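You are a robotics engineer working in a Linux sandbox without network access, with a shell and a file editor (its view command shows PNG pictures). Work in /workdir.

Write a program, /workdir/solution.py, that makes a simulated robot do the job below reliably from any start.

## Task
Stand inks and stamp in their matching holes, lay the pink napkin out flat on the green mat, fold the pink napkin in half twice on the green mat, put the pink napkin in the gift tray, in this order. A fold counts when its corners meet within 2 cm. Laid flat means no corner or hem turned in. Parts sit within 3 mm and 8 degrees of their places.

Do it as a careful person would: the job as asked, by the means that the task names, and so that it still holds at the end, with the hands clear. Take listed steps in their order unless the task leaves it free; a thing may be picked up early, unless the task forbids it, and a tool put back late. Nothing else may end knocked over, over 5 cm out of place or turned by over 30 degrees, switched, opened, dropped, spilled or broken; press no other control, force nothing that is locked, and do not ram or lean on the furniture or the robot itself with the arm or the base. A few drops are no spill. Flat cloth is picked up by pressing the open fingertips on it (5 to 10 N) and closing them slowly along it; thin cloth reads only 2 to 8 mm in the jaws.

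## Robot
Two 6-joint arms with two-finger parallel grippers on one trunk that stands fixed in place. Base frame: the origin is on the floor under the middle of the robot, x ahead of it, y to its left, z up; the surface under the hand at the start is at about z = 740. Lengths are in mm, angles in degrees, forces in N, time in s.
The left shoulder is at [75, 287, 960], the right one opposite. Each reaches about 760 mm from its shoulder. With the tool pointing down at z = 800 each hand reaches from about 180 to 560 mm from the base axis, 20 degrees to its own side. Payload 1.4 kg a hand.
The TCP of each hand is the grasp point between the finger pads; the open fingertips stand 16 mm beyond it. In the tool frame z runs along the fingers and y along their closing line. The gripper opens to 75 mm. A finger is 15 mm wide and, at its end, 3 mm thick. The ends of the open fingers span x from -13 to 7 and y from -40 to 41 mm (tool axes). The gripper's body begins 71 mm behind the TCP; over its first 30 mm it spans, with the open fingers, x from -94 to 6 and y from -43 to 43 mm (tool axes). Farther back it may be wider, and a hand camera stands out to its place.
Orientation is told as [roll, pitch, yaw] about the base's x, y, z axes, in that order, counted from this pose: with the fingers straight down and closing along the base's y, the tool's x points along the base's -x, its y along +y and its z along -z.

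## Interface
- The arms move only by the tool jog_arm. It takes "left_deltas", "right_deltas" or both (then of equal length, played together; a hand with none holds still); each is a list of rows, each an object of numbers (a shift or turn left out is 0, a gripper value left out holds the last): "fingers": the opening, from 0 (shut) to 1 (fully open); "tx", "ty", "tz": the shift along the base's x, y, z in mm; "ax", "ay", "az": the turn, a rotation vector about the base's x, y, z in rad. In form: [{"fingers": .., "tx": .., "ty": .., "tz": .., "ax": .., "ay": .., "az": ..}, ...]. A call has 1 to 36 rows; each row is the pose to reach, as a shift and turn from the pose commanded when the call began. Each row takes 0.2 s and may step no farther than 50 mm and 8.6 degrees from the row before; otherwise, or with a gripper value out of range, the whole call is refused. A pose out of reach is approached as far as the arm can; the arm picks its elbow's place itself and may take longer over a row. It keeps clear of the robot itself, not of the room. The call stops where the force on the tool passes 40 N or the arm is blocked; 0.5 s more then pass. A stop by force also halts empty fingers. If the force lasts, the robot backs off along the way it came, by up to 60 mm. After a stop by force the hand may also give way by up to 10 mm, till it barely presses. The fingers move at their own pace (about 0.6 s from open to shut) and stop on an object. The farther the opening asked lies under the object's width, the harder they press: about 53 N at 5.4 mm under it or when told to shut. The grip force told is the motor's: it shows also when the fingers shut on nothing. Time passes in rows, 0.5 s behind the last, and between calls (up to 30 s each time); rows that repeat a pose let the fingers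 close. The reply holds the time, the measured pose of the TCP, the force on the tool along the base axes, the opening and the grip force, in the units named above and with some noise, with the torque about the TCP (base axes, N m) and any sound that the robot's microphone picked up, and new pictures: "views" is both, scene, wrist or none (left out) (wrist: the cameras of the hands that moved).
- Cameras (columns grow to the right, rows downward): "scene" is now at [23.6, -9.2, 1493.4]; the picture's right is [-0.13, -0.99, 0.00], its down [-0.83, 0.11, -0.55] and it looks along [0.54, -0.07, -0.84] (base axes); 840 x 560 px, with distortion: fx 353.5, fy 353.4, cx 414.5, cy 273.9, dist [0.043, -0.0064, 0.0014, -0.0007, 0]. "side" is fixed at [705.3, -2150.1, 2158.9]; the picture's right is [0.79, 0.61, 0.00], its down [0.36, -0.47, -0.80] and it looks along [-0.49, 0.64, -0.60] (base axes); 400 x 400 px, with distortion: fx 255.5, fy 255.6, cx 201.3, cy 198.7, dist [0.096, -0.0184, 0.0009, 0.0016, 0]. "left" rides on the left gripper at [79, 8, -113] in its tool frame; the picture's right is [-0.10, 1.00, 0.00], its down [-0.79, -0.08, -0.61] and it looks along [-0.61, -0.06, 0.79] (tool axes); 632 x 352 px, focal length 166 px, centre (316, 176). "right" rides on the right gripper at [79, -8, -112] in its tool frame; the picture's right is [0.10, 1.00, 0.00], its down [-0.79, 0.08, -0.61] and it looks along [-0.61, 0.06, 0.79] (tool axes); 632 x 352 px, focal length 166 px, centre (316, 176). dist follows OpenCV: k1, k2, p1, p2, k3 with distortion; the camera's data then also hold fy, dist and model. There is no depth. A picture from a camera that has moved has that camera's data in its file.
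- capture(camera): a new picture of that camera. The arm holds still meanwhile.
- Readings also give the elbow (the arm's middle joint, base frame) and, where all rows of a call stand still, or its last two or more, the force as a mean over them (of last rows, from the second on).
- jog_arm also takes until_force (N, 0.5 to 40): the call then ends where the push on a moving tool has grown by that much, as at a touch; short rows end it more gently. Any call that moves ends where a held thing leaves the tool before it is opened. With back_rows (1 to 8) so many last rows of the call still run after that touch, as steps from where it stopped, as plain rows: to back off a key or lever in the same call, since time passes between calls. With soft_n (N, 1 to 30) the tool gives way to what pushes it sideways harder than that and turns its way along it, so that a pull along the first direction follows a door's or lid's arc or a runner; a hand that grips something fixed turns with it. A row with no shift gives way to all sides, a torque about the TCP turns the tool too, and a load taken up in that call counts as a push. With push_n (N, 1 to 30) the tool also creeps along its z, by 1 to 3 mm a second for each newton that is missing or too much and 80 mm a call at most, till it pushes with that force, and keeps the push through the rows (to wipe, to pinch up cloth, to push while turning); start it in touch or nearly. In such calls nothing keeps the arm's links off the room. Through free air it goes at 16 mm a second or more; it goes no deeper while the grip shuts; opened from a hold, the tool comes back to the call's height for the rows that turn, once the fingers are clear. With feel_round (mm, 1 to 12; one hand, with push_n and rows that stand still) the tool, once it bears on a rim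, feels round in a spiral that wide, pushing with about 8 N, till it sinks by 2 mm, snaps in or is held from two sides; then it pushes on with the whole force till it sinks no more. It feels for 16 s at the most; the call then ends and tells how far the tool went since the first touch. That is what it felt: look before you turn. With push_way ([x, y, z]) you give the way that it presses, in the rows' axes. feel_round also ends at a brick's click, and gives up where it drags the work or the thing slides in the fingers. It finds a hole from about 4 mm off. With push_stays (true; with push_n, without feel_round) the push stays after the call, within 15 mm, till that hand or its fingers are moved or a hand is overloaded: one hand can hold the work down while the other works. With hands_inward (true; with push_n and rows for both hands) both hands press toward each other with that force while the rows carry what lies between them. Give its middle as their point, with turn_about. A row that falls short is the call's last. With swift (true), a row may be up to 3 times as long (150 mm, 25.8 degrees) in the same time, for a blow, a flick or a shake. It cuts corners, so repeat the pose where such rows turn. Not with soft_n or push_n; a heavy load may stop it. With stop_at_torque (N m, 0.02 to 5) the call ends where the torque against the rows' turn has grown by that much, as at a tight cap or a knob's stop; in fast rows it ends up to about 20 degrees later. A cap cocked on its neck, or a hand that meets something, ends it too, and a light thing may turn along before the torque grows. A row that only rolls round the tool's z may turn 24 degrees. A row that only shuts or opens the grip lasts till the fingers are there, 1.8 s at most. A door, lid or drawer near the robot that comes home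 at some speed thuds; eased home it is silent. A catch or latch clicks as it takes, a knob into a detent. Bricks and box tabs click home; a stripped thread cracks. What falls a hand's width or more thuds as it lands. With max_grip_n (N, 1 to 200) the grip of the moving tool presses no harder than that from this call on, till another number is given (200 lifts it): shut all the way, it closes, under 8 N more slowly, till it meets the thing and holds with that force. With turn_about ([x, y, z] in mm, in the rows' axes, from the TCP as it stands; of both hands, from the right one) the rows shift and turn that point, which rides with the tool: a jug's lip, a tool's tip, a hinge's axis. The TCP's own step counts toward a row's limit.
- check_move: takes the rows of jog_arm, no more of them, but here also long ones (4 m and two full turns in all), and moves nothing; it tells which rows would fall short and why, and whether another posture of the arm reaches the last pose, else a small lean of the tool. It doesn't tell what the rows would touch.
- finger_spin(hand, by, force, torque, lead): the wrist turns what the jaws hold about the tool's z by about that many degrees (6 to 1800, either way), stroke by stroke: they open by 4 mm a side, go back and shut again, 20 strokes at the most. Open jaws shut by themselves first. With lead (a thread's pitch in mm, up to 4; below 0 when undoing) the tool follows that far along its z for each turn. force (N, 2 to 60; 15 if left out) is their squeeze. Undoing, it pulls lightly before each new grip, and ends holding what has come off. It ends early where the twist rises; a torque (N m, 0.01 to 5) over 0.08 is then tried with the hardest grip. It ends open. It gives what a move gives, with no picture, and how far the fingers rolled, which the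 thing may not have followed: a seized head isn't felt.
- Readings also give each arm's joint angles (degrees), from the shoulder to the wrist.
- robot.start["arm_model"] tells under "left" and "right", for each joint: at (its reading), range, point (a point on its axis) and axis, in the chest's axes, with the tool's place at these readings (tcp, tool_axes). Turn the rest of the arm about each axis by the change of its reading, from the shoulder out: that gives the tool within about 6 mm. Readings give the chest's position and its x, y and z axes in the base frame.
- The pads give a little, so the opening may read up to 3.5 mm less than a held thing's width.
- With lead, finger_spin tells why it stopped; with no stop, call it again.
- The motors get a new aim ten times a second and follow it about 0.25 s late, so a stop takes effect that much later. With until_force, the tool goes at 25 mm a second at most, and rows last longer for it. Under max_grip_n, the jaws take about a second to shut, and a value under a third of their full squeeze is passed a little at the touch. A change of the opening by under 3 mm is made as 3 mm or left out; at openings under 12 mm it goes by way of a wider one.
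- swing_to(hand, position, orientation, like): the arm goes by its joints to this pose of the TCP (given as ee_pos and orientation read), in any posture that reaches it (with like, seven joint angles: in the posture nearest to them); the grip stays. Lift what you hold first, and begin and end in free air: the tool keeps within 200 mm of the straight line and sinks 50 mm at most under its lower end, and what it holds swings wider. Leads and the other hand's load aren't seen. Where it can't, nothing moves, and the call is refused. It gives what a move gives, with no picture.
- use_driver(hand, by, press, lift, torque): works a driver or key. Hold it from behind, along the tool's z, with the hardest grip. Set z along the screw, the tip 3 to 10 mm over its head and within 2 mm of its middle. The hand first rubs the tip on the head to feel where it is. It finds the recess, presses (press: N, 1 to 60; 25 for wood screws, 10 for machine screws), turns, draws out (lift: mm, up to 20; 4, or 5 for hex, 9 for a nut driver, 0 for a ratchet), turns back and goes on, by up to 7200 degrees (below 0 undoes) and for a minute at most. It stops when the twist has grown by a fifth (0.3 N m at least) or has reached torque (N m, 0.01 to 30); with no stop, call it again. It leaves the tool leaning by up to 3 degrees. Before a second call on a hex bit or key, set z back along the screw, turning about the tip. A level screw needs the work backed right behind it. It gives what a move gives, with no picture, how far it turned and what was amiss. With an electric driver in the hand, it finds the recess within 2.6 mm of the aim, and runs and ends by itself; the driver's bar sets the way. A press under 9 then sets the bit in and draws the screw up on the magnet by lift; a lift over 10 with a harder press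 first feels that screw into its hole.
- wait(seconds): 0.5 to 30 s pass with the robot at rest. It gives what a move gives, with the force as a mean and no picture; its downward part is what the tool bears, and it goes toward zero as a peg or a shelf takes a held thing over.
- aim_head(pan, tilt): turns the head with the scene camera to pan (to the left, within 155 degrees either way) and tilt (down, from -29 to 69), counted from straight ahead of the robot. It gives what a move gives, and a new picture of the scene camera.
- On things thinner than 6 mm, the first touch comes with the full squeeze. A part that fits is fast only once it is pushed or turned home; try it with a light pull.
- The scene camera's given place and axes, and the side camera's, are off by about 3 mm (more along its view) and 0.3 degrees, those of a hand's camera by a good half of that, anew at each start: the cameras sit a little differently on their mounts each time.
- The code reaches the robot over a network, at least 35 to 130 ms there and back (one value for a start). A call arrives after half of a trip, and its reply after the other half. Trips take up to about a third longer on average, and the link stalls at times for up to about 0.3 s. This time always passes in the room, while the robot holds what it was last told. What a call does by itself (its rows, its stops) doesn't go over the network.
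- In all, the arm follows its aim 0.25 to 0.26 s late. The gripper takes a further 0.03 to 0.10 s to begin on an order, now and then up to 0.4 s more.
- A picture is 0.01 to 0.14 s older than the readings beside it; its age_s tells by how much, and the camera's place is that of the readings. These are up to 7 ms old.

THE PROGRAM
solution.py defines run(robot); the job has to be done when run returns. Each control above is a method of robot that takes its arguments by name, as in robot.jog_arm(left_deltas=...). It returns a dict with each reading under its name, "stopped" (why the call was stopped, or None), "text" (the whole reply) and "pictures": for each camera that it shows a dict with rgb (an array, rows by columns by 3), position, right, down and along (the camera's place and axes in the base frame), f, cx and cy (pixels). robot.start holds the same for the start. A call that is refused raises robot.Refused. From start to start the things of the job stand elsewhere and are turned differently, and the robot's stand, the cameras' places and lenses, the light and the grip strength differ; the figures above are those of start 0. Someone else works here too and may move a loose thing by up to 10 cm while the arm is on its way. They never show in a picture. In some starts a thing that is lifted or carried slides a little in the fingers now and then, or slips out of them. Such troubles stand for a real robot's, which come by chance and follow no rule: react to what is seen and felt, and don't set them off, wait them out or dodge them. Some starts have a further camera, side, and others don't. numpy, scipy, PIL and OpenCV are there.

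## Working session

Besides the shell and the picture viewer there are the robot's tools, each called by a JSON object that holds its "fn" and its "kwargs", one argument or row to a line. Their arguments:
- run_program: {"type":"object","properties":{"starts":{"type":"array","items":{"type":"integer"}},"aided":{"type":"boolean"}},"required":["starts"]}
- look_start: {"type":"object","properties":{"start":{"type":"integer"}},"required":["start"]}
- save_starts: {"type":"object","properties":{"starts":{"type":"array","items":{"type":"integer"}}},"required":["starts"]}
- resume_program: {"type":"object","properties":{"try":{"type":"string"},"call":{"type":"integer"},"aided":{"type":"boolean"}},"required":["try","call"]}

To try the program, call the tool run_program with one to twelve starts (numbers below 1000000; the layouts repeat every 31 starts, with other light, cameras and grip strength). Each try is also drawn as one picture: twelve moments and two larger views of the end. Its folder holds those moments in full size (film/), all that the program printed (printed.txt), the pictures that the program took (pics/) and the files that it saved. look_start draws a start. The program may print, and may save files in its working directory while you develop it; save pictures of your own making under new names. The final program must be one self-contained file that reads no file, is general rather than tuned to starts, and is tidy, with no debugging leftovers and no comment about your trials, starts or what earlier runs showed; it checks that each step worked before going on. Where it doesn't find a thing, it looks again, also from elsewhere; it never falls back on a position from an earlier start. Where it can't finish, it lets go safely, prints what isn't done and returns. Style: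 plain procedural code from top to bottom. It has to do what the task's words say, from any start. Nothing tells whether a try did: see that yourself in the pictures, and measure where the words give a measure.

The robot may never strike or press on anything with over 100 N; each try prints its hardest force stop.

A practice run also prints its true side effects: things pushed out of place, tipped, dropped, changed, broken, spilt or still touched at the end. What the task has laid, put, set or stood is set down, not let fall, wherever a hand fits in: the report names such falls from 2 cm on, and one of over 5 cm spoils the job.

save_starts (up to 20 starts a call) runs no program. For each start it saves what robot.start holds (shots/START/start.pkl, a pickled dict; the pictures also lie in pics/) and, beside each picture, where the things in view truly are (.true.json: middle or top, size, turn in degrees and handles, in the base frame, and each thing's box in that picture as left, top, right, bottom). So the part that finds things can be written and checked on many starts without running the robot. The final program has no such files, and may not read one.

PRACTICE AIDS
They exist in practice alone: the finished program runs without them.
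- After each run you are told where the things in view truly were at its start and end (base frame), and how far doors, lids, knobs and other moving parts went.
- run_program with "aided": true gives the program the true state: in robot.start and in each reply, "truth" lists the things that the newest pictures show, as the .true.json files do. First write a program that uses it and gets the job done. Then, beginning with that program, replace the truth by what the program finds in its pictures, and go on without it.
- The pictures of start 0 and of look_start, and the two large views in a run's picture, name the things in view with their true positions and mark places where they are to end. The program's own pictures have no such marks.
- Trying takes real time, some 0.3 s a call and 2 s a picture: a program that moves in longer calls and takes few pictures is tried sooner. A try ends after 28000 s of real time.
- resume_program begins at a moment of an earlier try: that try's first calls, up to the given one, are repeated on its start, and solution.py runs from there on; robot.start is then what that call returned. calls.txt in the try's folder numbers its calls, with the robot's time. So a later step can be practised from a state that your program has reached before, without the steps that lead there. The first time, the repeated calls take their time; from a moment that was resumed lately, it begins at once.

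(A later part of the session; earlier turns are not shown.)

{"fn": "run_program", "kwargs": {
  "starts": [3,12],
  "aided": true
}}

```text
start 3: the program ran to its end; ended at 423 s after 294 calls; force stops 0; side effects: none; picture: runs/017_start3/film.png
truly, at the start (base frame, mm): gift tray middle [474.0, 189.0, 755.0], turned -77.0 degrees; blue ink bottle middle [432.0, -309.0, 769.0], turned -1.0 degrees; red ink bottle middle [343.0, -348.0, 769.0], turned -65.0 degrees; yellow ink bottle middle [521.0, -435.0, 769.0], turned 25.0 degrees; green ink bottle middle [272.0, -208.0, 769.0], turned -44.0 degrees; snowflake stamp middle [342.0, -461.0, 767.0], turned -3.0 degrees; pink napkin middle [615.0, -313.0, 757.0], its own corners [[602.0, -212.0, 744.0], [616.0, -328.0, 746.0], [668.0, -441.0, 741.0], [701.0, -274.0, 741.0]], 25% lying open; green mat top [475.0, -50.0, 742.0], turned -90.0 degrees; gift tray top [504.0, 196.0, 746.0], turned -77.0 degrees; green album page middle [396.0, -565.0, 755.0], turned -87.0 degrees; purple album page middle [482.0, -565.0, 755.0], turned -88.0 degrees
truly, at the end (base frame, mm): gift tray middle [463.0, 204.0, 754.0], turned -83.0 degrees; blue ink bottle middle [349.0, 270.0, 774.0], turned 161.0 degrees; red ink bottle middle [353.0, 232.0, 774.0], turned -28.0 degrees; yellow ink bottle middle [359.0, 192.0, 775.0], turned 67.0 degrees; green ink bottle middle [364.0, 154.0, 775.0], turned -89.0 degrees; snowflake stamp middle [369.0, 113.0, 774.0], turned 88.0 degrees; pink napkin middle [615.0, -313.0, 757.0], its own corners [[602.0, -212.0, 744.0], [616.0, -328.0, 746.0], [668.0, -441.0, 741.0], [701.0, -274.0, 741.0]], 25% lying open; green mat top [475.0, -50.0, 742.0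], turned -90.0 degrees; gift tray top [494.0, 208.0, 745.0], turned -83.0 degrees; green album page middle [396.0, -565.0, 755.0], turned -87.0 degrees
-0.7,  0. ])), (0.18, array([-10.7,  15.1,   0. ]))]
[222 321s r353] gripped 24.1 [-0.7  1.5 -0.7]
[223 322s r355] held True err (array([0.1, 0.1]), 0) [ 6.7 -1.7 23.7]
[223 322s r355] carry at 820
[232 334s r372] above [ 4.  -0.4] 7.9 true (array([-1.,  3.]), 768.0, 13)
[233 335s r374] (3, -3, 12) [ 2.3 -1. ] -2.1 [-0.1, -1.4, 3.2] (array([-1.,  3.]), 758.0, 12)
[234 336s r376] (-5, -9, 12) [-0.4 -0.5] -7.2 [0.1, -3.7, 3.4] (array([-2.,  6.]), 753.0, 13)
[235 338s r380] (-6, -14, 8) [-6.7 -1. ] -13.1 [-4.6, 0.9, 1.7] (array([0. , 3.1]), 748.0, 9)
[236 340s r382] (-6, -19, 4) [-6.9 -0.6] -18.1 [-6.5, 1.9, 1.6] (array([0. , 1.1]), 744.0, 5)
[237 341s r385] (-6, -23, 1) [-7.  -0.8] -19.2 [-7.3, 2.2, 4.4] (array([ 1. , -0.9]), 744.0, 2)
[238 342s r387] (-6, -27, 0) [-6.7 -0.6] -19.8 [-7.3, 3.8, 9.9] (array([ 1. , -0.9]), 744.0, 1)
[242 350s r394] == blue [350.1 274.5 745. ] 6.486806632135934 64.98014049684961 10.0 (28, 26) [ 434.  -309.9  741. ]
[242 350s r394] hand over blue [326.  -26.4 742. ] -1.5129389794614139 12.0 (28, 26)
[244 354s r397] sight blue [(0.59, array([-2.1, -0.9,  0. ]))]
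[252 362s r403] sight blue [(0.44, array([-0.5, -0.6,  0. ])), (0.19, array([-17.,  -1.,   0.]))]
[255 366s r405] gripped 24.3 [ 0.4 -0.2 -0.2]
[256 366s r407] held False err (array([-0.3, -1.2]), 0) [ 5.8  0.3 27.3]
[256 366s r407] carry at 758
[259 372s r413] set down [ 0.3 -0.2  7.4]
[263 378s r419] == blue [350.1 274.5 745. ] 6.486806632135934 64.98014049684961 10.0 (28, 26) [328.6 -27.6 741. ]
[265 383s r424] sight blue [(0.72, array([-2.3, -5. ,  0. ]))]
[271 389s r429] sight blue [(0.81, array([ 1.3, -0.5,  0. ])), (0.18, array([-9.8, 15.1,  0. ]))]
[275 394s r433] gripped 24.1 [ 0.5 -0.9 -0.1]
[276 395s r434] held True err (array([ 0.1, -0.2]), 0) [ 7.8 -1.7 24.3]
[276 395s r434] carry at 820
[284 408s r447] above [ 5.5 -0.6] 6.5 true (array([-0.9,  0.3]), 767.0, 12)
[285 409s r448] (3, -3, 12) [ 4.4 -0.7] -1.7 [0.6, 0.9, 4.0] (array([-0.9, -1.7]), 759.0, 11)
[286 410s r451] (-5, -9, 12) [ 0.2 -0.3] -8.4 [0.2, 2.4, 4.2] (array([-1.7, -3.7]), 752.0, 12)
[287 412s r453] (-6, -14, 8) [-4.9 -1.4] -12.9 [-5.7, -1.0, 1.8] (array([-0.7, -3.7]), 749.0, 8)
[288 414s r456] (-6, -19, 4) [-5.3 -1. ] -18.5 [-7.3, -0.3, 2.9] (array([-0.7, -2.7]), 744.0, 5)
[289 415s r459] (-6, -23, 1) [-5.  -0.9] -20.0 [-6.9, 0.7, 6.3] (array([ 0.3, -1.7]), 744.0, 1)
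[290 416s r461] (-6, -27, 0) [-5.1 -0.9] -20.5 [-8.6, 0.2, 11.1] (array([ 0.3, -0.7]), 744.0, 1)
[294 423s r467] checkpoint parts

start 12: the program ran to its end; ended at 432 s after 297 calls; force stops 0; side effects: none; picture: runs/017_start12/film.png
truly, at the start (base frame, mm): gift tray middle [527.0, 440.0, 753.0], turned 86.0 degrees; blue ink bottle middle [292.0, -225.0, 769.0], turned 163.0 degrees; red ink bottle middle [413.0, -246.0, 769.0], turned 160.0 degrees; yellow ink bottle middle [461.0, -322.0, 769.0], turned -49.0 degrees; green ink bottle middle [351.0, -220.0, 769.0], turned -1.0 degrees; snowflake stamp middle [395.0, -333.0, 767.0], turned 3.0 degrees; pink napkin middle [587.0, -209.0, 758.0], its own corners [[543.0, -123.0, 744.0], [531.0, -212.0, 741.0], [647.0, -341.0, 741.0], [688.0, -144.0, 741.0]], 31% lying open; green mat top [475.0, 50.0, 742.0], turned -90.0 degrees; gift tray top [496.0, 443.0, 744.0], turned 86.0 degrees; green album page middle [396.0, -465.0, 755.0], turned -87.0 degrees; purple album page middle [482.0, -465.0, 755.0], turned -88.0 degrees
truly, at the end (base frame, mm): gift tray middle [514.0, 422.0, 753.0], turned 82.0 degrees; blue ink bottle middle [608.0, 327.0, 773.0], turned -66.0 degrees; red ink bottle middle [614.0, 366.0, 773.0], turned -65.0 degrees; yellow ink bottle middle [620.0, 404.0, 773.0], turned 101.0 degrees; green ink bottle middle [625.0, 443.0, 773.0], turned 123.0 degrees; snowflake stamp middle [631.0, 484.0, 771.0], turned 122.0 degrees; pink napkin middle [587.0, -209.0, 758.0], its own corners [[543.0, -123.0, 744.0], [531.0, -212.0, 741.0], [647.0, -341.0, 741.0], [688.0, -144.0, 741.0]], 31% lying open; green mat top [475.0, 50.0, 742.0], turned -90.0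 degrees; gift tray top [484.0, 426.0, 744.0], turned 82.0 degrees; green album page middle [396.0, -465.0, 755.0], turned -87.0 degrees; purple album page middle [482.0, -465.0, 755.0], turned -88.0 degrees; white album page middle [396.0, -603.0, 755.0], turned -89.0 degrees
])), (0.17, array([-7.5, 12.3,  0. ]))]
[224 330s r365] gripped 24.1 [ 2.  -1.4  1.5]
[225 331s r367] held True err (array([ 1.2, -2.6]), 0) [15.8  1.  21.9]
[225 331s r367] carry at 758
[236 346s r387] above [ 5.  -0.4] 4.5 true (array([-1.4, -2.9]), 764.0, 11)
[237 347s r389] (3, -3, 12) [3.  0.9] 0.3 [8.5, 1.4, -0.8] (array([-3.4, -2.9]), 761.0, 11)
[238 348s r392] (-5, -9, 12) [-0.1  2.6] -8.6 [11.6, 0.5, -2.6] (array([-4.4, -3.9]), 751.0, 11)
[239 350s r395] (-6, -14, 8) [-5.3  2. ] -15.2 [-14.2, 0.4, 2.3] (array([-2.5, -3.2]), 746.0, 8)
[240 352s r398] (-6, -19, 4) [-5.8  1.5] -19.1 [-15.9, -0.5, 1.6] (array([-0.5, -2.2]), 744.0, 4)
[241 353s r400] (-6, -23, 1) [-6.4  1.2] -20.1 [-16.4, -0.8, 3.0] (array([-0.5, -1.2]), 744.0, 1)
[242 354s r403] (-6, -27, 0) [-6.2  1.3] -20.4 [-18.2, -0.8, 3.4] (array([ 0.5, -1.2]), 744.0, 1)
[246 361s r409] == blue [611.5 334.8 745. ] 9.766666666666667 53.612198636540164 30.0 (28, 26) [ 294.3 -224.1  741. ]
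[246 361s r409] hand over blue [326.8   0.5 742. ] 17.954124626540896 0.0 (28, 26)
[248 365s r413] sight blue [(0.61, array([ 0.9, -0.1,  0. ]))]
[254 371s r418] sight blue [(0.67, array([-1.,  0.,  0.]))]
[256 374s r420] gripped 24.0 [ 1.  -0.3 -0.1]
[257 375s r422] held False err (array([ 0.9, -0.5]), 0) [ 1.   0.3 27.9]
[257 375s r422] carry at 758
[260 380s r428] set down [-2.8 -1.9  7.4]
[264 387s r435] == blue [611.5 334.8 745. ] 9.766666666666667 53.612198636540164 30.0 (28, 26) [325.2  -3.5 741. ]
[266 391s r438] sight blue [(0.87, array([ 3.1, -5.4,  0. ])), (0.2, array([-8.2,  9.5,  0. ]))]
[273 398s r444] sight blue [(0.61, array([ 0.5, -1.4,  0. ])), (0.19, array([ 10.6, -14.8,   0. ]))]
[275 401s r447] gripped 24.1 [ 1.2 -1.1  0.9]
[276 402s r448] held True err (array([ 0.8, -0.4]), 0) [17.3  1.4 20.1]
[276 402s r448] carry at 758
[287 417s r467] above [2.7 1.5] 2.4 true (array([-3.7, -3.3]), 762.0, 11)
[288 418s r469] (3, -3, 12) [1.7 1.8] 0.6 [8.4, -1.6, -0.2] (array([-4.7, -3.3]), 760.0, 11)
[289 419s r471] (-5, -9, 12) [0.1 1.6] -6.5 [11.0, 0.1, -2.2] (array([-4.7, -4.3]), 753.0, 12)
[290 421s r475] (-6, -14, 8) [-3.6  1.7] -14.0 [-14.5, 2.0, 1.1] (array([-2.1, -2.7]), 747.0, 8)
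[291 423s r478] (-6, -19, 4) [-4.   1.5] -18.7 [-14.6, 2.0, 1.2] (array([-1.1, -1.7]), 743.0, 4)
[292 424s r482] (-6, -23, 1) [-4.7  0.8] -19.6 [-14.8, 0.9, 3.0] (array([-0.1, -1.7]), 744.0, 2)
[293 426s r484] (-6, -27, 0) [-4.8  0.7] -19.9 [-17.7, 0.7, 5.2] (array([ 0.9, -0.7]), 744.0, 1)
[297 432s r493] checkpoint parts
```

```bash
cd /workdir; ls dev; wc -l dev/*.py; cat dev/p1_base.py
```

```text
an1.py
an2.py
an2b.py
an3.py
an4.py
build.py
exp1.py
exp10.py
exp2.py
exp3.py
exp4.py
exp5.py
exp6.py
exp7.py
exp8.py
exp9.py
explib.py
fit_003_start1.pkl
fit_003_start13.pkl
harness.py
kin.py
kin0.py
lib.py
matfit.py
p1_base.py
p2_see.py
p3_parts.py
pk.py
rect.py
t1.py
t10.py
t11.py
t12.py
t2.py
t3.py
t4.py
t5.py
t6.py
t7.py
t8.py
t9.py
   13 dev/an1.py
   34 dev/an2.py
   35 dev/an2b.py
   23 dev/an3.py
   14 dev/an4.py
   15 dev/build.py
   39 dev/exp1.py
   10 dev/exp10.py
   32 dev/exp2.py
   18 dev/exp3.py
   18 dev/exp4.py
   30 dev/exp5.py
   36 dev/exp6.py
   23 dev/exp7.py
    8 dev/exp8.py
    7 dev/exp9.py
   18 dev/explib.py
   53 dev/harness.py
   36 dev/kin.py
   26 dev/kin0.py
   20 dev/lib.py
   93 dev/matfit.py
  586 dev/p1_base.py
  166 dev/p2_see.py
  279 dev/p3_parts.py
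   18 dev/pk.py
   14 dev/rect.py
   17 dev/t1.py
   13 dev/t10.py
   23 dev/t11.py
   22 dev/t12.py
   13 dev/t2.py
   12 dev/t3.py
   25 dev/t4.py
   30 dev/t5.py
    9 dev/t6.py
   14 dev/t7.py
   23 dev/t8.py
   27 dev/t9.py
 1892 total
"""Stands the inks and the stamp in the gift tray, lays the napkin flat, folds it twice and puts it in the tray.

Lengths are in mm and angles in radians unless a name or a comment says degrees.  A pose is (position, rotation
matrix).  S is the dict that holds the robot, its last reply and all that has been measured so far.
"""
import itertools

import cv2
import numpy as np
from scipy.ndimage import map_coordinates
from scipy.optimize import least_squares
from scipy.spatial.transform import Rotation

# ---------------------------------------------------------------- the arms

SIDES = {'left': 1, 'right': -1}
DOWN = np.diag([-1.0, 1.0, -1.0])
UP = np.array([0.0, 0.0, 1.0])
JOINT_POINTS = np.array([[60, 0, 919], [80, 0, 960], [80, 0, 1224], [325, 0, 1284], [325, 0, 1210], [325, 0, 1210.0]])
JOINT_AXES = np.array([[0, 0, 1], [0, 1, 0], [0, 1, 0], [0, 1, 0], [1, 0, 0], [0, 0, 1.0]])
HOME_TCP = np.array([281, 0, 1043.7])
JOINT_LOW = np.radians([-140, -80, -68, -172, -80, -112])
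JOINT_HIGH = np.radians([140, 110, 80, -5, 80, 112])
BACKLASH = np.radians([0.17, 0.05, 0.02, 0.02, 0.12, 0.07])
JOINT_LAG = np.array([0, 0, 0, 0.45, 0.45, 0.45])
TIP = 16.0


def rot(vector):
    return cv2.Rodrigues(np.asarray(vector, float))[0]


def rotvec(R):
    return Rotation.from_matrix(R).as_rotvec()


def unit(v):
    return np.asarray(v, float) / (np.linalg.norm(v, axis=-1, keepdims=True) + 1e-12)


def heading(v):
    return np.degrees(np.arctan2(v[1], v[0]))


def toward(degrees):
    return np.array([np.cos(np.radians(degrees)), np.sin(np.radians(degrees))])


def wrap(degrees, period=360):
    return (degrees + period / 2) % period - period / 2


def at(xy, z):
    return np.array([xy[0], xy[1], z], float)


def grid(*ranges):
    return np.array(list(itertools.product(*ranges)), float)


def tool(yaw=0.0, lean=0.0, roll=0.0):
    """Fingers down, the hand facing yaw, the fingers leaning ahead by lean and to the left by roll (degrees)."""
    yaw, lean, roll = np.radians([yaw, lean, roll])
    return rot([0, 0, yaw]) @ rot([0, -lean, 0]) @ rot([roll, 0, 0]) @ DOWN


def arm_base(side):
    return np.array([60.0, 300.0 * SIDES[side]])


def forward(side, q):
    R, t = np.eye(3), np.array([0.0, 300.0 * SIDES[side], 0.0])
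    for point, axis, angle in zip(JOINT_POINTS, JOINT_AXES, q):
        turn = rot(axis * angle)
        t, R = R @ (point - turn @ point) + t, R @ turn
    return R @ HOME_TCP + t, R @ DOWN


def inverse(side, p, R):
    """Joint angles for a pose; the arm is taken as stretched where the pose is too far."""
    wrist = p + R @ [-44, 0, -166.3] - at(arm_base(side), 960)
    pan = np.arctan2(wrist[1], wrist[0])
    M = rot([0, 0, -pan]) @ R @ DOWN
    pitch, tilt, spin = np.arctan2(M[0, 2], M[2, 2]), -np.arcsin(np.clip(M[1, 2], -1, 1)), np.arctan2(M[1, 0], M[1, 1])
    r, z = np.hypot(wrist[0], wrist[1]) - 20 + 74 * np.sin(pitch), wrist[2] + 74 * np.cos(pitch)
    upper, fore, span = 264.0, np.hypot(245, 60), np.hypot(r, z)
    shoulder = np.arctan2(r, z) - np.arccos(np.clip((upper ** 2 + span ** 2 - fore ** 2) / (2 * upper * span), -1, 1))
    slope = np.arctan2(r - upper * np.sin(shoulder), z - upper * np.cos(shoulder)) - np.arctan2(245, 60)
    return np.array([pan, shoulder, slope - shoulder, pitch - slope, tilt, spin])


def read_pose(reply, side):
    R = Rotation.from_euler('xyz', reply[side + '_orientation'], degrees=True).as_matrix() @ DOWN
    return np.array(reply[side + '_ee_pos'], float), R


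def true_pose(side, model, q):
    """Where the tool is at these joint readings; model holds joint offsets (degrees), base shift, camera errors."""
    p, R = forward(side, q + np.radians(model[:6]))
    return p + model[6:9], R


def joints_for(S, side, p, R):
    model = S['model'][side]
    return inverse(side, p - model[6:9], R) - np.radians(model[:6])


def margin(S, side, p, R):
    """Degrees that the joints have left to their limits at a pose; below 0 it is out of reach."""
    q = joints_for(S, side, p, R)
    return np.degrees(min((q - JOINT_LOW).min(), (JOINT_HIGH - q).min()))


def joints_read(S, side):
    return inverse(side, *read_pose(S['reply'], side))


def joints_now(S, side):
    q = joints_read(S, side)
    return q - BACKLASH * np.tanh((S['command'][side] - q) / 0.003)


def hand(S, side):
    return true_pose(side, S['model'][side], joints_now(S, side))


def friction(q):
    """By how much each joint's command has to lead it before it moves."""
    reach = 264 * np.sin(q[1]) + 130
    return np.radians([0.25, 0.35 + 0.0042 * max(reach, 60), 1.0, 0.7, 0.85, 0.75])


# ---------------------------------------------------------------- moving

class Trouble(Exception):
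    """The job cannot be carried on."""


def send(S, plans, fingers=None, **options):
    """Plays rows of commanded joint angles, one list for each side, and keeps track of the command."""
    count = len(next(iter(plans.values())))
    for first in range(0, count, 36):
        rows = {}
        for side, plan in plans.items():
            p0, R0 = forward(side, S['command'][side])
            rows[side + '_deltas'] = []
            for k in range(first, min(first + 36, count)):
                p, R = forward(side, plan[k])
                row = dict(zip(('tx', 'ty', 'tz', 'ax', 'ay', 'az'), map(float, np.r_[p - p0, rotvec(R @ R0.T)])))
                if fingers and side in fingers:
                    row['fingers'] = float(np.clip(np.broadcast_to(fingers[side], count)[k] / 75, 0, 1))
                rows[side + '_deltas'].append(row)
        if first + 36 < count:
            S['reply'] = S['robot'].jog_arm(**rows, **dict(options, views='none'))
        else:
            S['reply'] = S['robot'].jog_arm(**rows, **dict({'views': 'none'}, **options))
        for side, plan in plans.items():
            S['command'][side] = plan[min(first + 36, count) - 1]
        if S['reply']['stopped']:
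            print('stopped:', S['reply']['stopped'])
            for side in plans:
                S['command'][side] = joints_read(S, side)
                S['aim'][side] = hand(S, side)
            return False
        if 'out of reach' in S['reply']['text']:
            for side in plans:
                start_afresh(S, side)
            return False
    return True


def start_afresh(S, side):
    """Makes the command known again, after the robot has changed it by itself, by swinging to where the hand is."""
    reply = S['reply']
    S['command'][side] = joints_read(S, side)
    try:
        S['reply'] = S['robot'].swing_to(hand=side, position=list(reply[side + '_ee_pos']), like=list(reply[side + '_joint angles']),
                                         orientation=list(reply[side + '_orientation']))
    except S['robot'].Refused as refusal:
        print('refused:', refusal)
    S['aim'][side] = hand(S, side)


def between(a, b, share):
    return a[0] + (b[0] - a[0]) * share, rot(rotvec(b[1] @ a[1].T) * share) @ a[1]


def move(S, paths, step=38.0, turn=6.5, hold=0, fingers=None, **options):
    """Leads the hands through lists of true poses, with the joints' friction allowed for.  False if stopped."""
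    paths = {side: [S['aim'][side]] + (path if isinstance(path, list) else [path]) for side, path in paths.items()}
    poses = {side: [] for side in paths}
    for k in range(len(next(iter(paths.values()))) - 1):
        need = max(max(np.linalg.norm(path[k + 1][0] - path[k][0]) / step,
                       np.degrees(np.linalg.norm(rotvec(path[k + 1][1] @ path[k][1].T))) / turn) for path in paths.values())
        count = max(1, int(np.ceil(need - 1e-6)))
        for side, path in paths.items():
            poses[side] += [between(path[k], path[k + 1], (i + 1) / count) for i in range(count)]
    plans = {}
    for side, path in paths.items():
        last = joints_read(S, side)
        lead = S['command'][side] - last
        plans[side] = []
        angles = [np.clip(joints_for(S, side, *pose), JOINT_LOW, JOINT_HIGH) for pose in poses[side]]
        for q, after in zip(angles, angles[1:] + angles[-1:]):
            limit = friction(q)
            lead = np.clip(lead + np.clip(5 * (q - last), -0.7 * limit, 0.7 * limit), -limit, limit)
            plans[side].append(q + lead + JOINT_LAG * (after - q))
            last = q
        plans[side] += plans[side][-1:] * hold
        S['aim'][side] = path[-1]
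    return send(S, in_small_steps(S, plans), fingers, **options)


def in_small_steps(S, plans):
    """Splits any row that is longer than the robot accepts."""
    result = {side: [] for side in plans}
    last = dict(S['command'])
    for k in range(len(next(iter(plans.values())))):
        count = 1
        for side, plan in plans.items():
            (p0, R0), (p1, R1) = forward(side, last[side]), forward(side, plan[k])
            need = max(np.linalg.norm(p1 - p0) / 48.5, np.degrees(np.linalg.norm(rotvec(R1 @ R0.T))) / 8.3)
            count = max(count, int(np.ceil(need * 1.2)) if need > 1 else 1)
        for side, plan in plans.items():
            result[side] += [last[side] + (plan[k] - last[side]) * (i + 1) / count for i in range(count)]
            last[side] = plan[k]
    return result


def miss(S, side):
    """How far the fingertips are from where they are meant to be."""
    (p, R), (p_aim, R_aim) = hand(S, side), S['aim'][side]
    return p + TIP * R[:, 2] - p_aim - TIP * R_aim[:, 2]


def settle(S, sides, within=1.5, tries=4):
    """Works off what friction has left between the hands and their aims, the slant of the closing line included."""
    for _ in range(tries):
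        plans = {}
        for side in sides:
            slant = np.degrees(hand(S, side)[1][2, 1] - S['aim'][side][1][2, 1])
            if max(np.linalg.norm(miss(S, side)), 4 * abs(slant)) > within:
                goal, q = joints_for(S, side, *S['aim'][side]), joints_read(S, side)
                error = goal - joints_now(S, side)
                way, lead = np.sign(error), S['command'][side] - q
                wanted = q + error + way * np.clip(way * lead, 0.65 * friction(q), friction(q) + np.radians(1.5))
                plans[side] = [np.where(np.abs(error) > np.radians(0.08), wanted, S['command'][side])] * 2
        if not plans or not send(S, in_small_steps(S, plans)):
            break


def tips_at(point, R):
    """The pose that puts the fingertips at a point."""
    return np.asarray(point, float) - TIP * R[:, 2], R


def reaching(S, side, point, yaw=None, lean=10, spare=10):
    """Yaw and lean, as near to the wished ones as reach allows, for the fingertips at a point; None if too far."""
    bearing = heading(point[:2] - arm_base(side))
    yaw = bearing if yaw is None else bearing + wrap(yaw - bearing)
    options = [(extra + 45 * share * abs(yaw - bearing) / 30, yaw + share * (bearing - yaw), lean + extra)
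               for share in np.linspace(0, 1, 6) for extra in range(0, 90 - int(lean), 3)]
    for _, turned, leaned in sorted(options):
        if margin(S, side, *tips_at(point, tool(turned, leaned))) > spare:
            return turned, leaned
    return None


def grip(S, openings, rows=3, **options):
    """Moves the fingers to these openings (mm) with the arms at rest."""
    return send(S, {side: [S['command'][side]] * rows for side in openings}, openings, **options)


def width(S, side):
    return S['reply'][side + '_width']


def parked(side):
    return np.array([270.0, 300.0 if side == 'left' else -400.0, 1130.0]), tool(0 if side == 'left' else -25, 35)


def park(S, sides=tuple(SIDES), **options):
    return move(S, {side: parked(side) for side in sides}, step=44, **options)


# ---------------------------------------------------------------- cameras

def camera_axes(pic):
    u, _, v = np.linalg.svd(np.array([pic['right'], pic['down'], pic['along']], float).T)
    return u @ v


def placed(pic, p, R):
    return dict(pic, position=np.asarray(p, float), right=R[:, 0], down=R[:, 1], along=R[:, 2])


def nudged(pic, x):
    return placed(pic, pic['position'] + x[:3], rot(np.radians(x[3:6])) @ camera_axes(pic))


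def project(pic, points):
    c = (np.asarray(points, float) - pic['position']) @ np.array([pic['right'], pic['down'], pic['along']], float).T
    depth = np.maximum(c[..., 2], 1e-3)
    x, y = c[..., 0] / depth, c[..., 1] / depth
    if 'dist' in pic:
        k1, k2, p1, p2, k3 = pic['dist']
        r2 = np.minimum(x * x + y * y, 3.0)
        k = 1 + r2 * (k1 + r2 * (k2 + r2 * k3))
        x, y = x * k + 2 * p1 * x * y + p2 * (r2 + 2 * x * x), y * k + p1 * (r2 + 2 * y * y) + 2 * p2 * x * y
    return np.stack([x * pic['f'] + pic['cx'], y * pic.get('fy', pic['f']) + pic['cy']], -1)


def rays(pic, pixels):
    K = np.array([[pic['f'], 0, pic['cx']], [0, pic.get('fy', pic['f']), pic['cy']], [0, 0, 1]])
    flat = np.asarray(pixels, float).reshape(-1, 1, 2)
    flat = cv2.undistortPoints(flat, K, np.array(pic.get('dist', np.zeros(5)), float)).reshape(-1, 2)
    return np.c_[flat, np.ones(len(flat))] @ camera_axes(pic).T


def on_plane(pic, pixels, z):
    d = rays(pic, pixels)
    return pic['position'] + d * ((z - pic['position'][2]) / np.minimum(d[:, 2], -1e-3))[:, None]


def in_picture(pic, pixels, border=2):
    height, breadth = pic['rgb'].shape[:2]
    return ((pixels >= border) & (pixels <= [breadth - 1 - border, height - 1 - border])).all(-1)


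def sample(image, pixels):
    """The image's values at any array of pixel positions."""
    flat = np.asarray(pixels, float).reshape(-1, 2)
    layers = image[..., None] if image.ndim == 2 else image
    values = np.stack([map_coordinates(layers[..., c], flat.T[::-1], output=np.float32, order=1, mode='nearest')
                       for c in range(layers.shape[2])], -1)
    return values.reshape(np.shape(pixels)[:-1] + image.shape[2:])


def mounted(pic, mount, side, model, q):
    """A hand camera's picture with the place that the arm's model gives it."""
    p, R = true_pose(side, model, q)
    return placed(pic, p + R @ (mount[0] + model[9:12]), R @ rot(np.radians(model[12:15])) @ mount[1])


def hand_picture(S, side):
    """A new picture of a hand's camera, placed where that camera truly is."""
    S['reply'] = S['robot'].jog_arm(**{side + '_deltas': [{}]}, views='wrist')
    pic = S['reply']['pictures'][side]
    p, R = read_pose(S['reply'], side)
    S['mount'][side] = R.T @ (np.array(pic['position'], float) - p), R.T @ camera_axes(pic)
    return dict(mounted(pic, S['mount'][side], side, S['model'][side], joints_now(S, side)), side=side,
                white=S['white'].get(side))


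def head_picture(S):
    pic = S['robot'].capture(camera='scene')['pictures']['scene']
    return nudged(dict(pic, position=np.array(pic['position'], float), white=S['white'].get('head')), S['head error'])


# ---------------------------------------------------------------- the mat, and calibrating on its grid

TABLE_Z = 740.0
MAT_Z = 742.0
MAT_SIZE = np.array([380.0, 420.0])
GRID_SHARE = 0.9434


def to_frame(frame, points):
    """Points in a flat frame (x, y, turn)."""
    c, s = np.cos(frame[2]), np.sin(frame[2])
    return (np.asarray(points, float)[..., :2] - frame[:2]) @ np.array([[c, -s], [s, c]])


def from_frame(frame, points, z):
    c, s = np.cos(frame[2]), np.sin(frame[2])
    xy = np.asarray(points, float) @ np.array([[c, s], [-s, c]]) + frame[:2]
    return np.concatenate([xy, np.broadcast_to(z, xy.shape[:-1])[..., None]], -1)


def smooth(pic, sigma=1.0):
    return cv2.GaussianBlur(pic['rgb'].astype(np.float32), (0, 0), sigma)


def square(size):
    return np.ones((size, size), np.uint8)


def mat_mask(pic):
    red, green, blue = np.moveaxis(smooth(pic), -1, 0)
    mask = (((green - red) / (green + red + 20) > 0.09) & (green > 0.95 * blue)).astype(np.uint8)
    mask = cv2.morphologyEx(cv2.morphologyEx(mask, cv2.MORPH_CLOSE, square(5)), cv2.MORPH_OPEN, square(5))
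    count, labels, stats, _ = cv2.connectedComponentsWithStats(mask)
    if count < 2:
        return mask
    return np.isin(labels, 1 + np.flatnonzero(stats[1:, 4] > 0.1 * stats[1:, 4].max())).astype(np.uint8)


def mat_rim(pic, mask):
    """Pixels where the mat borders on the bare table."""
    outlines = cv2.findContours(mask, cv2.RETR_EXTERNAL, cv2.CHAIN_APPROX_NONE)[0]
    if not outlines:
        return np.zeros((0, 2))
    rim = np.vstack([outline[:, 0] for outline in outlines]).astype(float)
    rim = rim[in_picture(pic, rim, 5)][::2]
    soft = cv2.GaussianBlur(mask.astype(np.float32), (0, 0), 2)
    inward = sample(np.dstack([cv2.Sobel(soft, -1, 1, 0), cv2.Sobel(soft, -1, 0, 1)]), rim)
    inward /= np.linalg.norm(inward, axis=1)[:, None] + 1e-6
    image = smooth(pic)
    greenness = (image[..., 1] - image[..., 0]) / (image[..., 1] + image[..., 0] + 20)
    sharp = sample(greenness, rim + 2.5 * inward) - sample(greenness, rim - 2.5 * inward) > 0.12
    red, green, blue = sample(image, rim - 4 * inward).T
    bare = (green > 0.95 * np.median(image[..., 1][mask > 0])) & (red + blue < 2.14 * green) & (blue > 0.64 * red)
    return rim[sharp & bare]


def off_rim(mat, points):
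    return (np.abs(to_frame(mat, points)) - MAT_SIZE / 2).max(-1)


def softened(errors, scale):
    return np.sign(errors) * scale * np.sqrt(np.log1p((errors / scale) ** 2))


def grid_marks(pic, mat, mask, reach):
    """Points of the mat's grid lines, the pixels where those lines show, and the lines' normals in the picture."""
    lines = np.linspace(-0.5, 0.5, 17) * GRID_SHARE
    middles = (lines[1:] + lines[:-1]) / 2
    a, b = [v.ravel() for v in np.meshgrid(lines, np.r_[middles - 0.01, middles + 0.01])]
    marks, across = np.r_[np.c_[a, b], np.c_[b, a]] * MAT_SIZE, np.repeat(np.eye(2), len(a), 0)
    offsets = np.arange(-11, 11.01, 0.5)
    scans = project(pic, from_frame(mat, marks[:, None] + across[:, None] * offsets[:, None], MAT_Z))
    along = project(pic, from_frame(mat, marks + across[:, ::-1], MAT_Z)) - scans[:, 22]
    normals = along[:, ::-1] * [-1, 1] / (np.linalg.norm(along, axis=1)[:, None] + 1e-9)
    usable = in_picture(pic, scans).all(1) & (np.abs(((scans[:, 24] - scans[:, 22]) * normals).sum(1)) > 0.25)
    marks, scans, normals = marks[usable], scans[usable], normals[usable]
    light = smooth(pic, 0.7)[..., :2].sum(2)
    profiles = map_coordinates(light - cv2.GaussianBlur(light, (0, 0), 1.8), [scans[..., 1], scans[..., 0]], order=3)
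    n, i = np.arange(len(marks)), np.argmax(np.where(np.abs(offsets) <= reach, profiles, -99), 1).clip(1, 43)
    before, peak, after = profiles[n, i - 1], profiles[n, i], profiles[n, i + 1]
    shift = np.clip(0.5 * (before - after) / np.minimum(before - 2 * peak + after, -1e-6), -1, 1)
    found = scans[n, i] + shift[:, None] * (scans[n, i + 1] - scans[n, i - 1]) / 2
    good = (peak > 2.5) & (peak >= before) & (peak >= after) & (sample(cv2.erode(mask, square(5)), found) > 0.5)
    return marks[good], found[good], normals[good]


def find_mat(pic):
    """The mat's frame and the head camera's small error, or None."""
    mask = mat_mask(pic)
    rim_pixels = mat_rim(pic, mask)
    if len(rim_pixels) < 60:
        return None
    rim = on_plane(pic, rim_pixels, MAT_Z)
    inside = on_plane(pic, np.argwhere(mask)[::7, ::-1], MAT_Z)[:, :2].astype(np.float32)
    middle, _, turn = cv2.minAreaRect(inside)
    best = None
    for quarter in (0, 90):
        mat = np.r_[middle, np.radians(wrap(turn + quarter, 180))]
        for scale in (10, 2):
            mat = least_squares(lambda m: softened(off_rim(m, rim), scale), mat, x_scale=[1, 1, 0.01]).x
        x = np.r_[np.zeros(6), mat]
        for reach, scale in ((10, 2), (6, 0.6), (3, 0.3)):
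            marks, found, normals = grid_marks(nudged(pic, x), x[6:], mask, reach)
            fit = least_squares(lambda v: np.r_[softened(((project(nudged(pic, v), from_frame(v[6:], marks, MAT_Z))
                                                           - found) * normals).sum(1), scale),
                                                v[:6] / [3, 3, 4, 0.3, 0.3, 0.3] * 0.4], x, x_scale='jac')
            x = fit.x
        score = np.sum(np.abs(fit.fun[:-6]) < 0.35)
        on_rim = np.mean(np.abs(off_rim(x[6:], on_plane(nudged(pic, x), rim_pixels, MAT_Z))) < 8)
        if score > max(150, 0.7 * len(marks)) and on_rim > 0.75 and (best is None or score > best[0]):
            best = score, x[6:], x[:6]
    return best and best[1:]


def place_by_mat(pic, mat, rough):
    """The picture with its camera placed by the mat's grid, or None.  rough: the rim is matched first."""
    mask = mat_mask(pic)
    rim = mat_rim(pic, mask)
    if rough:
        rim = rim[np.abs(off_rim(mat, on_plane(pic, rim, MAT_Z))) < 80] if len(rim) else rim
        if len(rim) < 40:
            return None
        weight = 250 / np.linalg.norm(on_plane(pic, rim, MAT_Z) - pic['position'], axis=1)
        x = np.zeros(6)
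        for scale in (20, 6, 2):
            x = least_squares(lambda v: np.r_[0.3 * softened(off_rim(mat, on_plane(nudged(pic, v), rim, MAT_Z)) * weight,
                                                             scale), v / [4, 4, 4, 2.5, 2.5, 2.5]], x).x
        pic = nudged(pic, x)
    for reach, scale in ((10, 2), (8, 1), (5, 0.4), (3, 0.3))[0 if rough else 2:]:
        marks, found, normals = grid_marks(pic, mat, mask, reach)
        if len(marks) < 150:
            return None
        points = from_frame(mat, marks, MAT_Z)
        fit = least_squares(lambda v: np.r_[((project(nudged(pic, v), points) - found) * normals).sum(1), v * 0.03],
                            np.zeros(6), loss='cauchy', f_scale=scale)
        pic = nudged(pic, fit.x)
    if np.mean(np.abs(fit.fun[:-6]) < 0.5) < 0.85:
        return None
    if rough and np.mean(np.abs(off_rim(mat, on_plane(pic, rim, MAT_Z))) > 12) > 0.15:
        return None
    return pic


def table_white(pic, mat):
    """The colour in which this camera shows the white table round the mat."""
    points = from_frame(mat, grid(np.arange(-220, 300, 15), np.arange(-400, 400, 15)), TABLE_Z)
    pixels = project(pic, points[off_rim(mat, points) > 15])
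    colours = sample(smooth(pic), pixels[in_picture(pic, pixels)])
    colours = colours[(colours.min(1) > 0.62 * colours.max(1)) & (colours.max(1) < 252)]
    if len(colours) < 10:
        return np.full(3, 200, np.float32)
    return np.median(colours[colours[:, 1] > 0.7 * np.percentile(colours[:, 1], 80)], 0)


def learn_from(S, side, pic, rough=False):
    """Improves the arm's model by a hand picture that shows the mat.  False if the grid was not found."""
    seen = place_by_mat(pic, S['mat'], rough)
    if seen is None:
        return False
    S['sightings'][side].append((joints_now(S, side), seen['position'], camera_axes(seen)))
    mount = S['mount'][side]

    def errors(model):
        parts = [model / np.r_[0.6, 1, 1.2, 3, 3, 3, 12, 12, 8, 1.5, 1.5, 2.5, 0.25, 0.25, 0.25] * 0.6]
        for q, position, axes in S['sightings'][side][-24:]:
            guess = mounted({}, mount, side, model, q)
            turn = rotvec(camera_axes(guess) @ axes.T)
            shift = guess['position'] - position + np.cross(turn, -axes @ mount[1].T @ mount[0])
            parts.append(softened(np.r_[shift, 5 * np.degrees(turn)], 8 if rough else 2))
        return np.concatenate(parts)

    goal = joints_for(S, side, *S['aim'][side])
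    S['model'][side] = least_squares(errors, S['model'][side]).x
    S['aim'][side] = true_pose(side, S['model'][side], goal)
    return True


def calibrate(S, side):
    """Shows the mat to a hand's camera from several sides and fits the arm's model to it."""
    sign, whites = SIDES[side], []
    views = [(20, 70, 930, 0, 5, 0), (110, 0, 900, 45, 28, 0), (30, -60, 880, -15, 15, 0), (-40, 40, 850, -55, 0, 8),
             (-60, 130, 840, 20, 0, -10), (120, 130, 850, -30, 30, 0), (0, 0, 960, 0, 10, 0), (50, 100, 900, 30, 15, 0)]
    for count, (ahead, aside, z, turn, lean, roll) in enumerate(views):
        if count >= 6 and len(S['sightings'][side]) >= 5:
            break
        p = np.array([S['mat'][0] + ahead, np.clip(S['mat'][1] + sign * aside, -150, 150), z])
        p[1] = sign * max(sign * p[1], -70)
        bearing = heading(p[:2] - arm_base(side))
        for extra in range(0, 40, 4):
            R = tool(bearing, lean + extra, sign * roll) @ rot([0, 0, np.radians(sign * turn + bearing / 2)])
            if margin(S, side, p, R) > 8:
                break
            p[:2] -= 8 * toward(bearing)
        move(S, {side: (p, R)}, step=44, hold=1, fingers={side: 75})
        pic = hand_picture(S, side)
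        learn_from(S, side, pic, rough=True)
        whites.append(table_white(pic, S['mat']))
    S['white'][side] = np.median(whites, 0)
    if len(S['sightings'][side]) < 3:
        raise Trouble(f'the {side} hand camera does not find the grid of the mat')


def begin(robot):
    S = {'robot': robot, 'reply': robot.start, 'head error': np.zeros(6), 'mount': {}, 'white': {},
         'model': {side: np.zeros(15) for side in SIDES}, 'sightings': {side: [] for side in SIDES}}
    S['command'] = {side: joints_read(S, side) for side in SIDES}
    S['aim'] = {side: hand(S, side) for side in SIDES}
    return S


def get_ready(S):
    """Clears the head's view, finds the mat and calibrates both arms on it."""
    park(S)
    for pan, tilt in ((0, 58), (0, 52), (10, 60), (-10, 60)):
        S['reply'] = S['robot'].aim_head(pan=pan, tilt=tilt)
        pic = S['reply']['pictures']['scene']
        found = find_mat(dict(pic, position=np.array(pic['position'], float)))
        if found:
            break
    else:
        raise Trouble('the green mat is not in view')
    S['mat'], S['head error'] = found
    S['white']['head'] = table_white(pic, S['mat'])
    for side in SIDES:
        calibrate(S, side)
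        park(S, [side])
```

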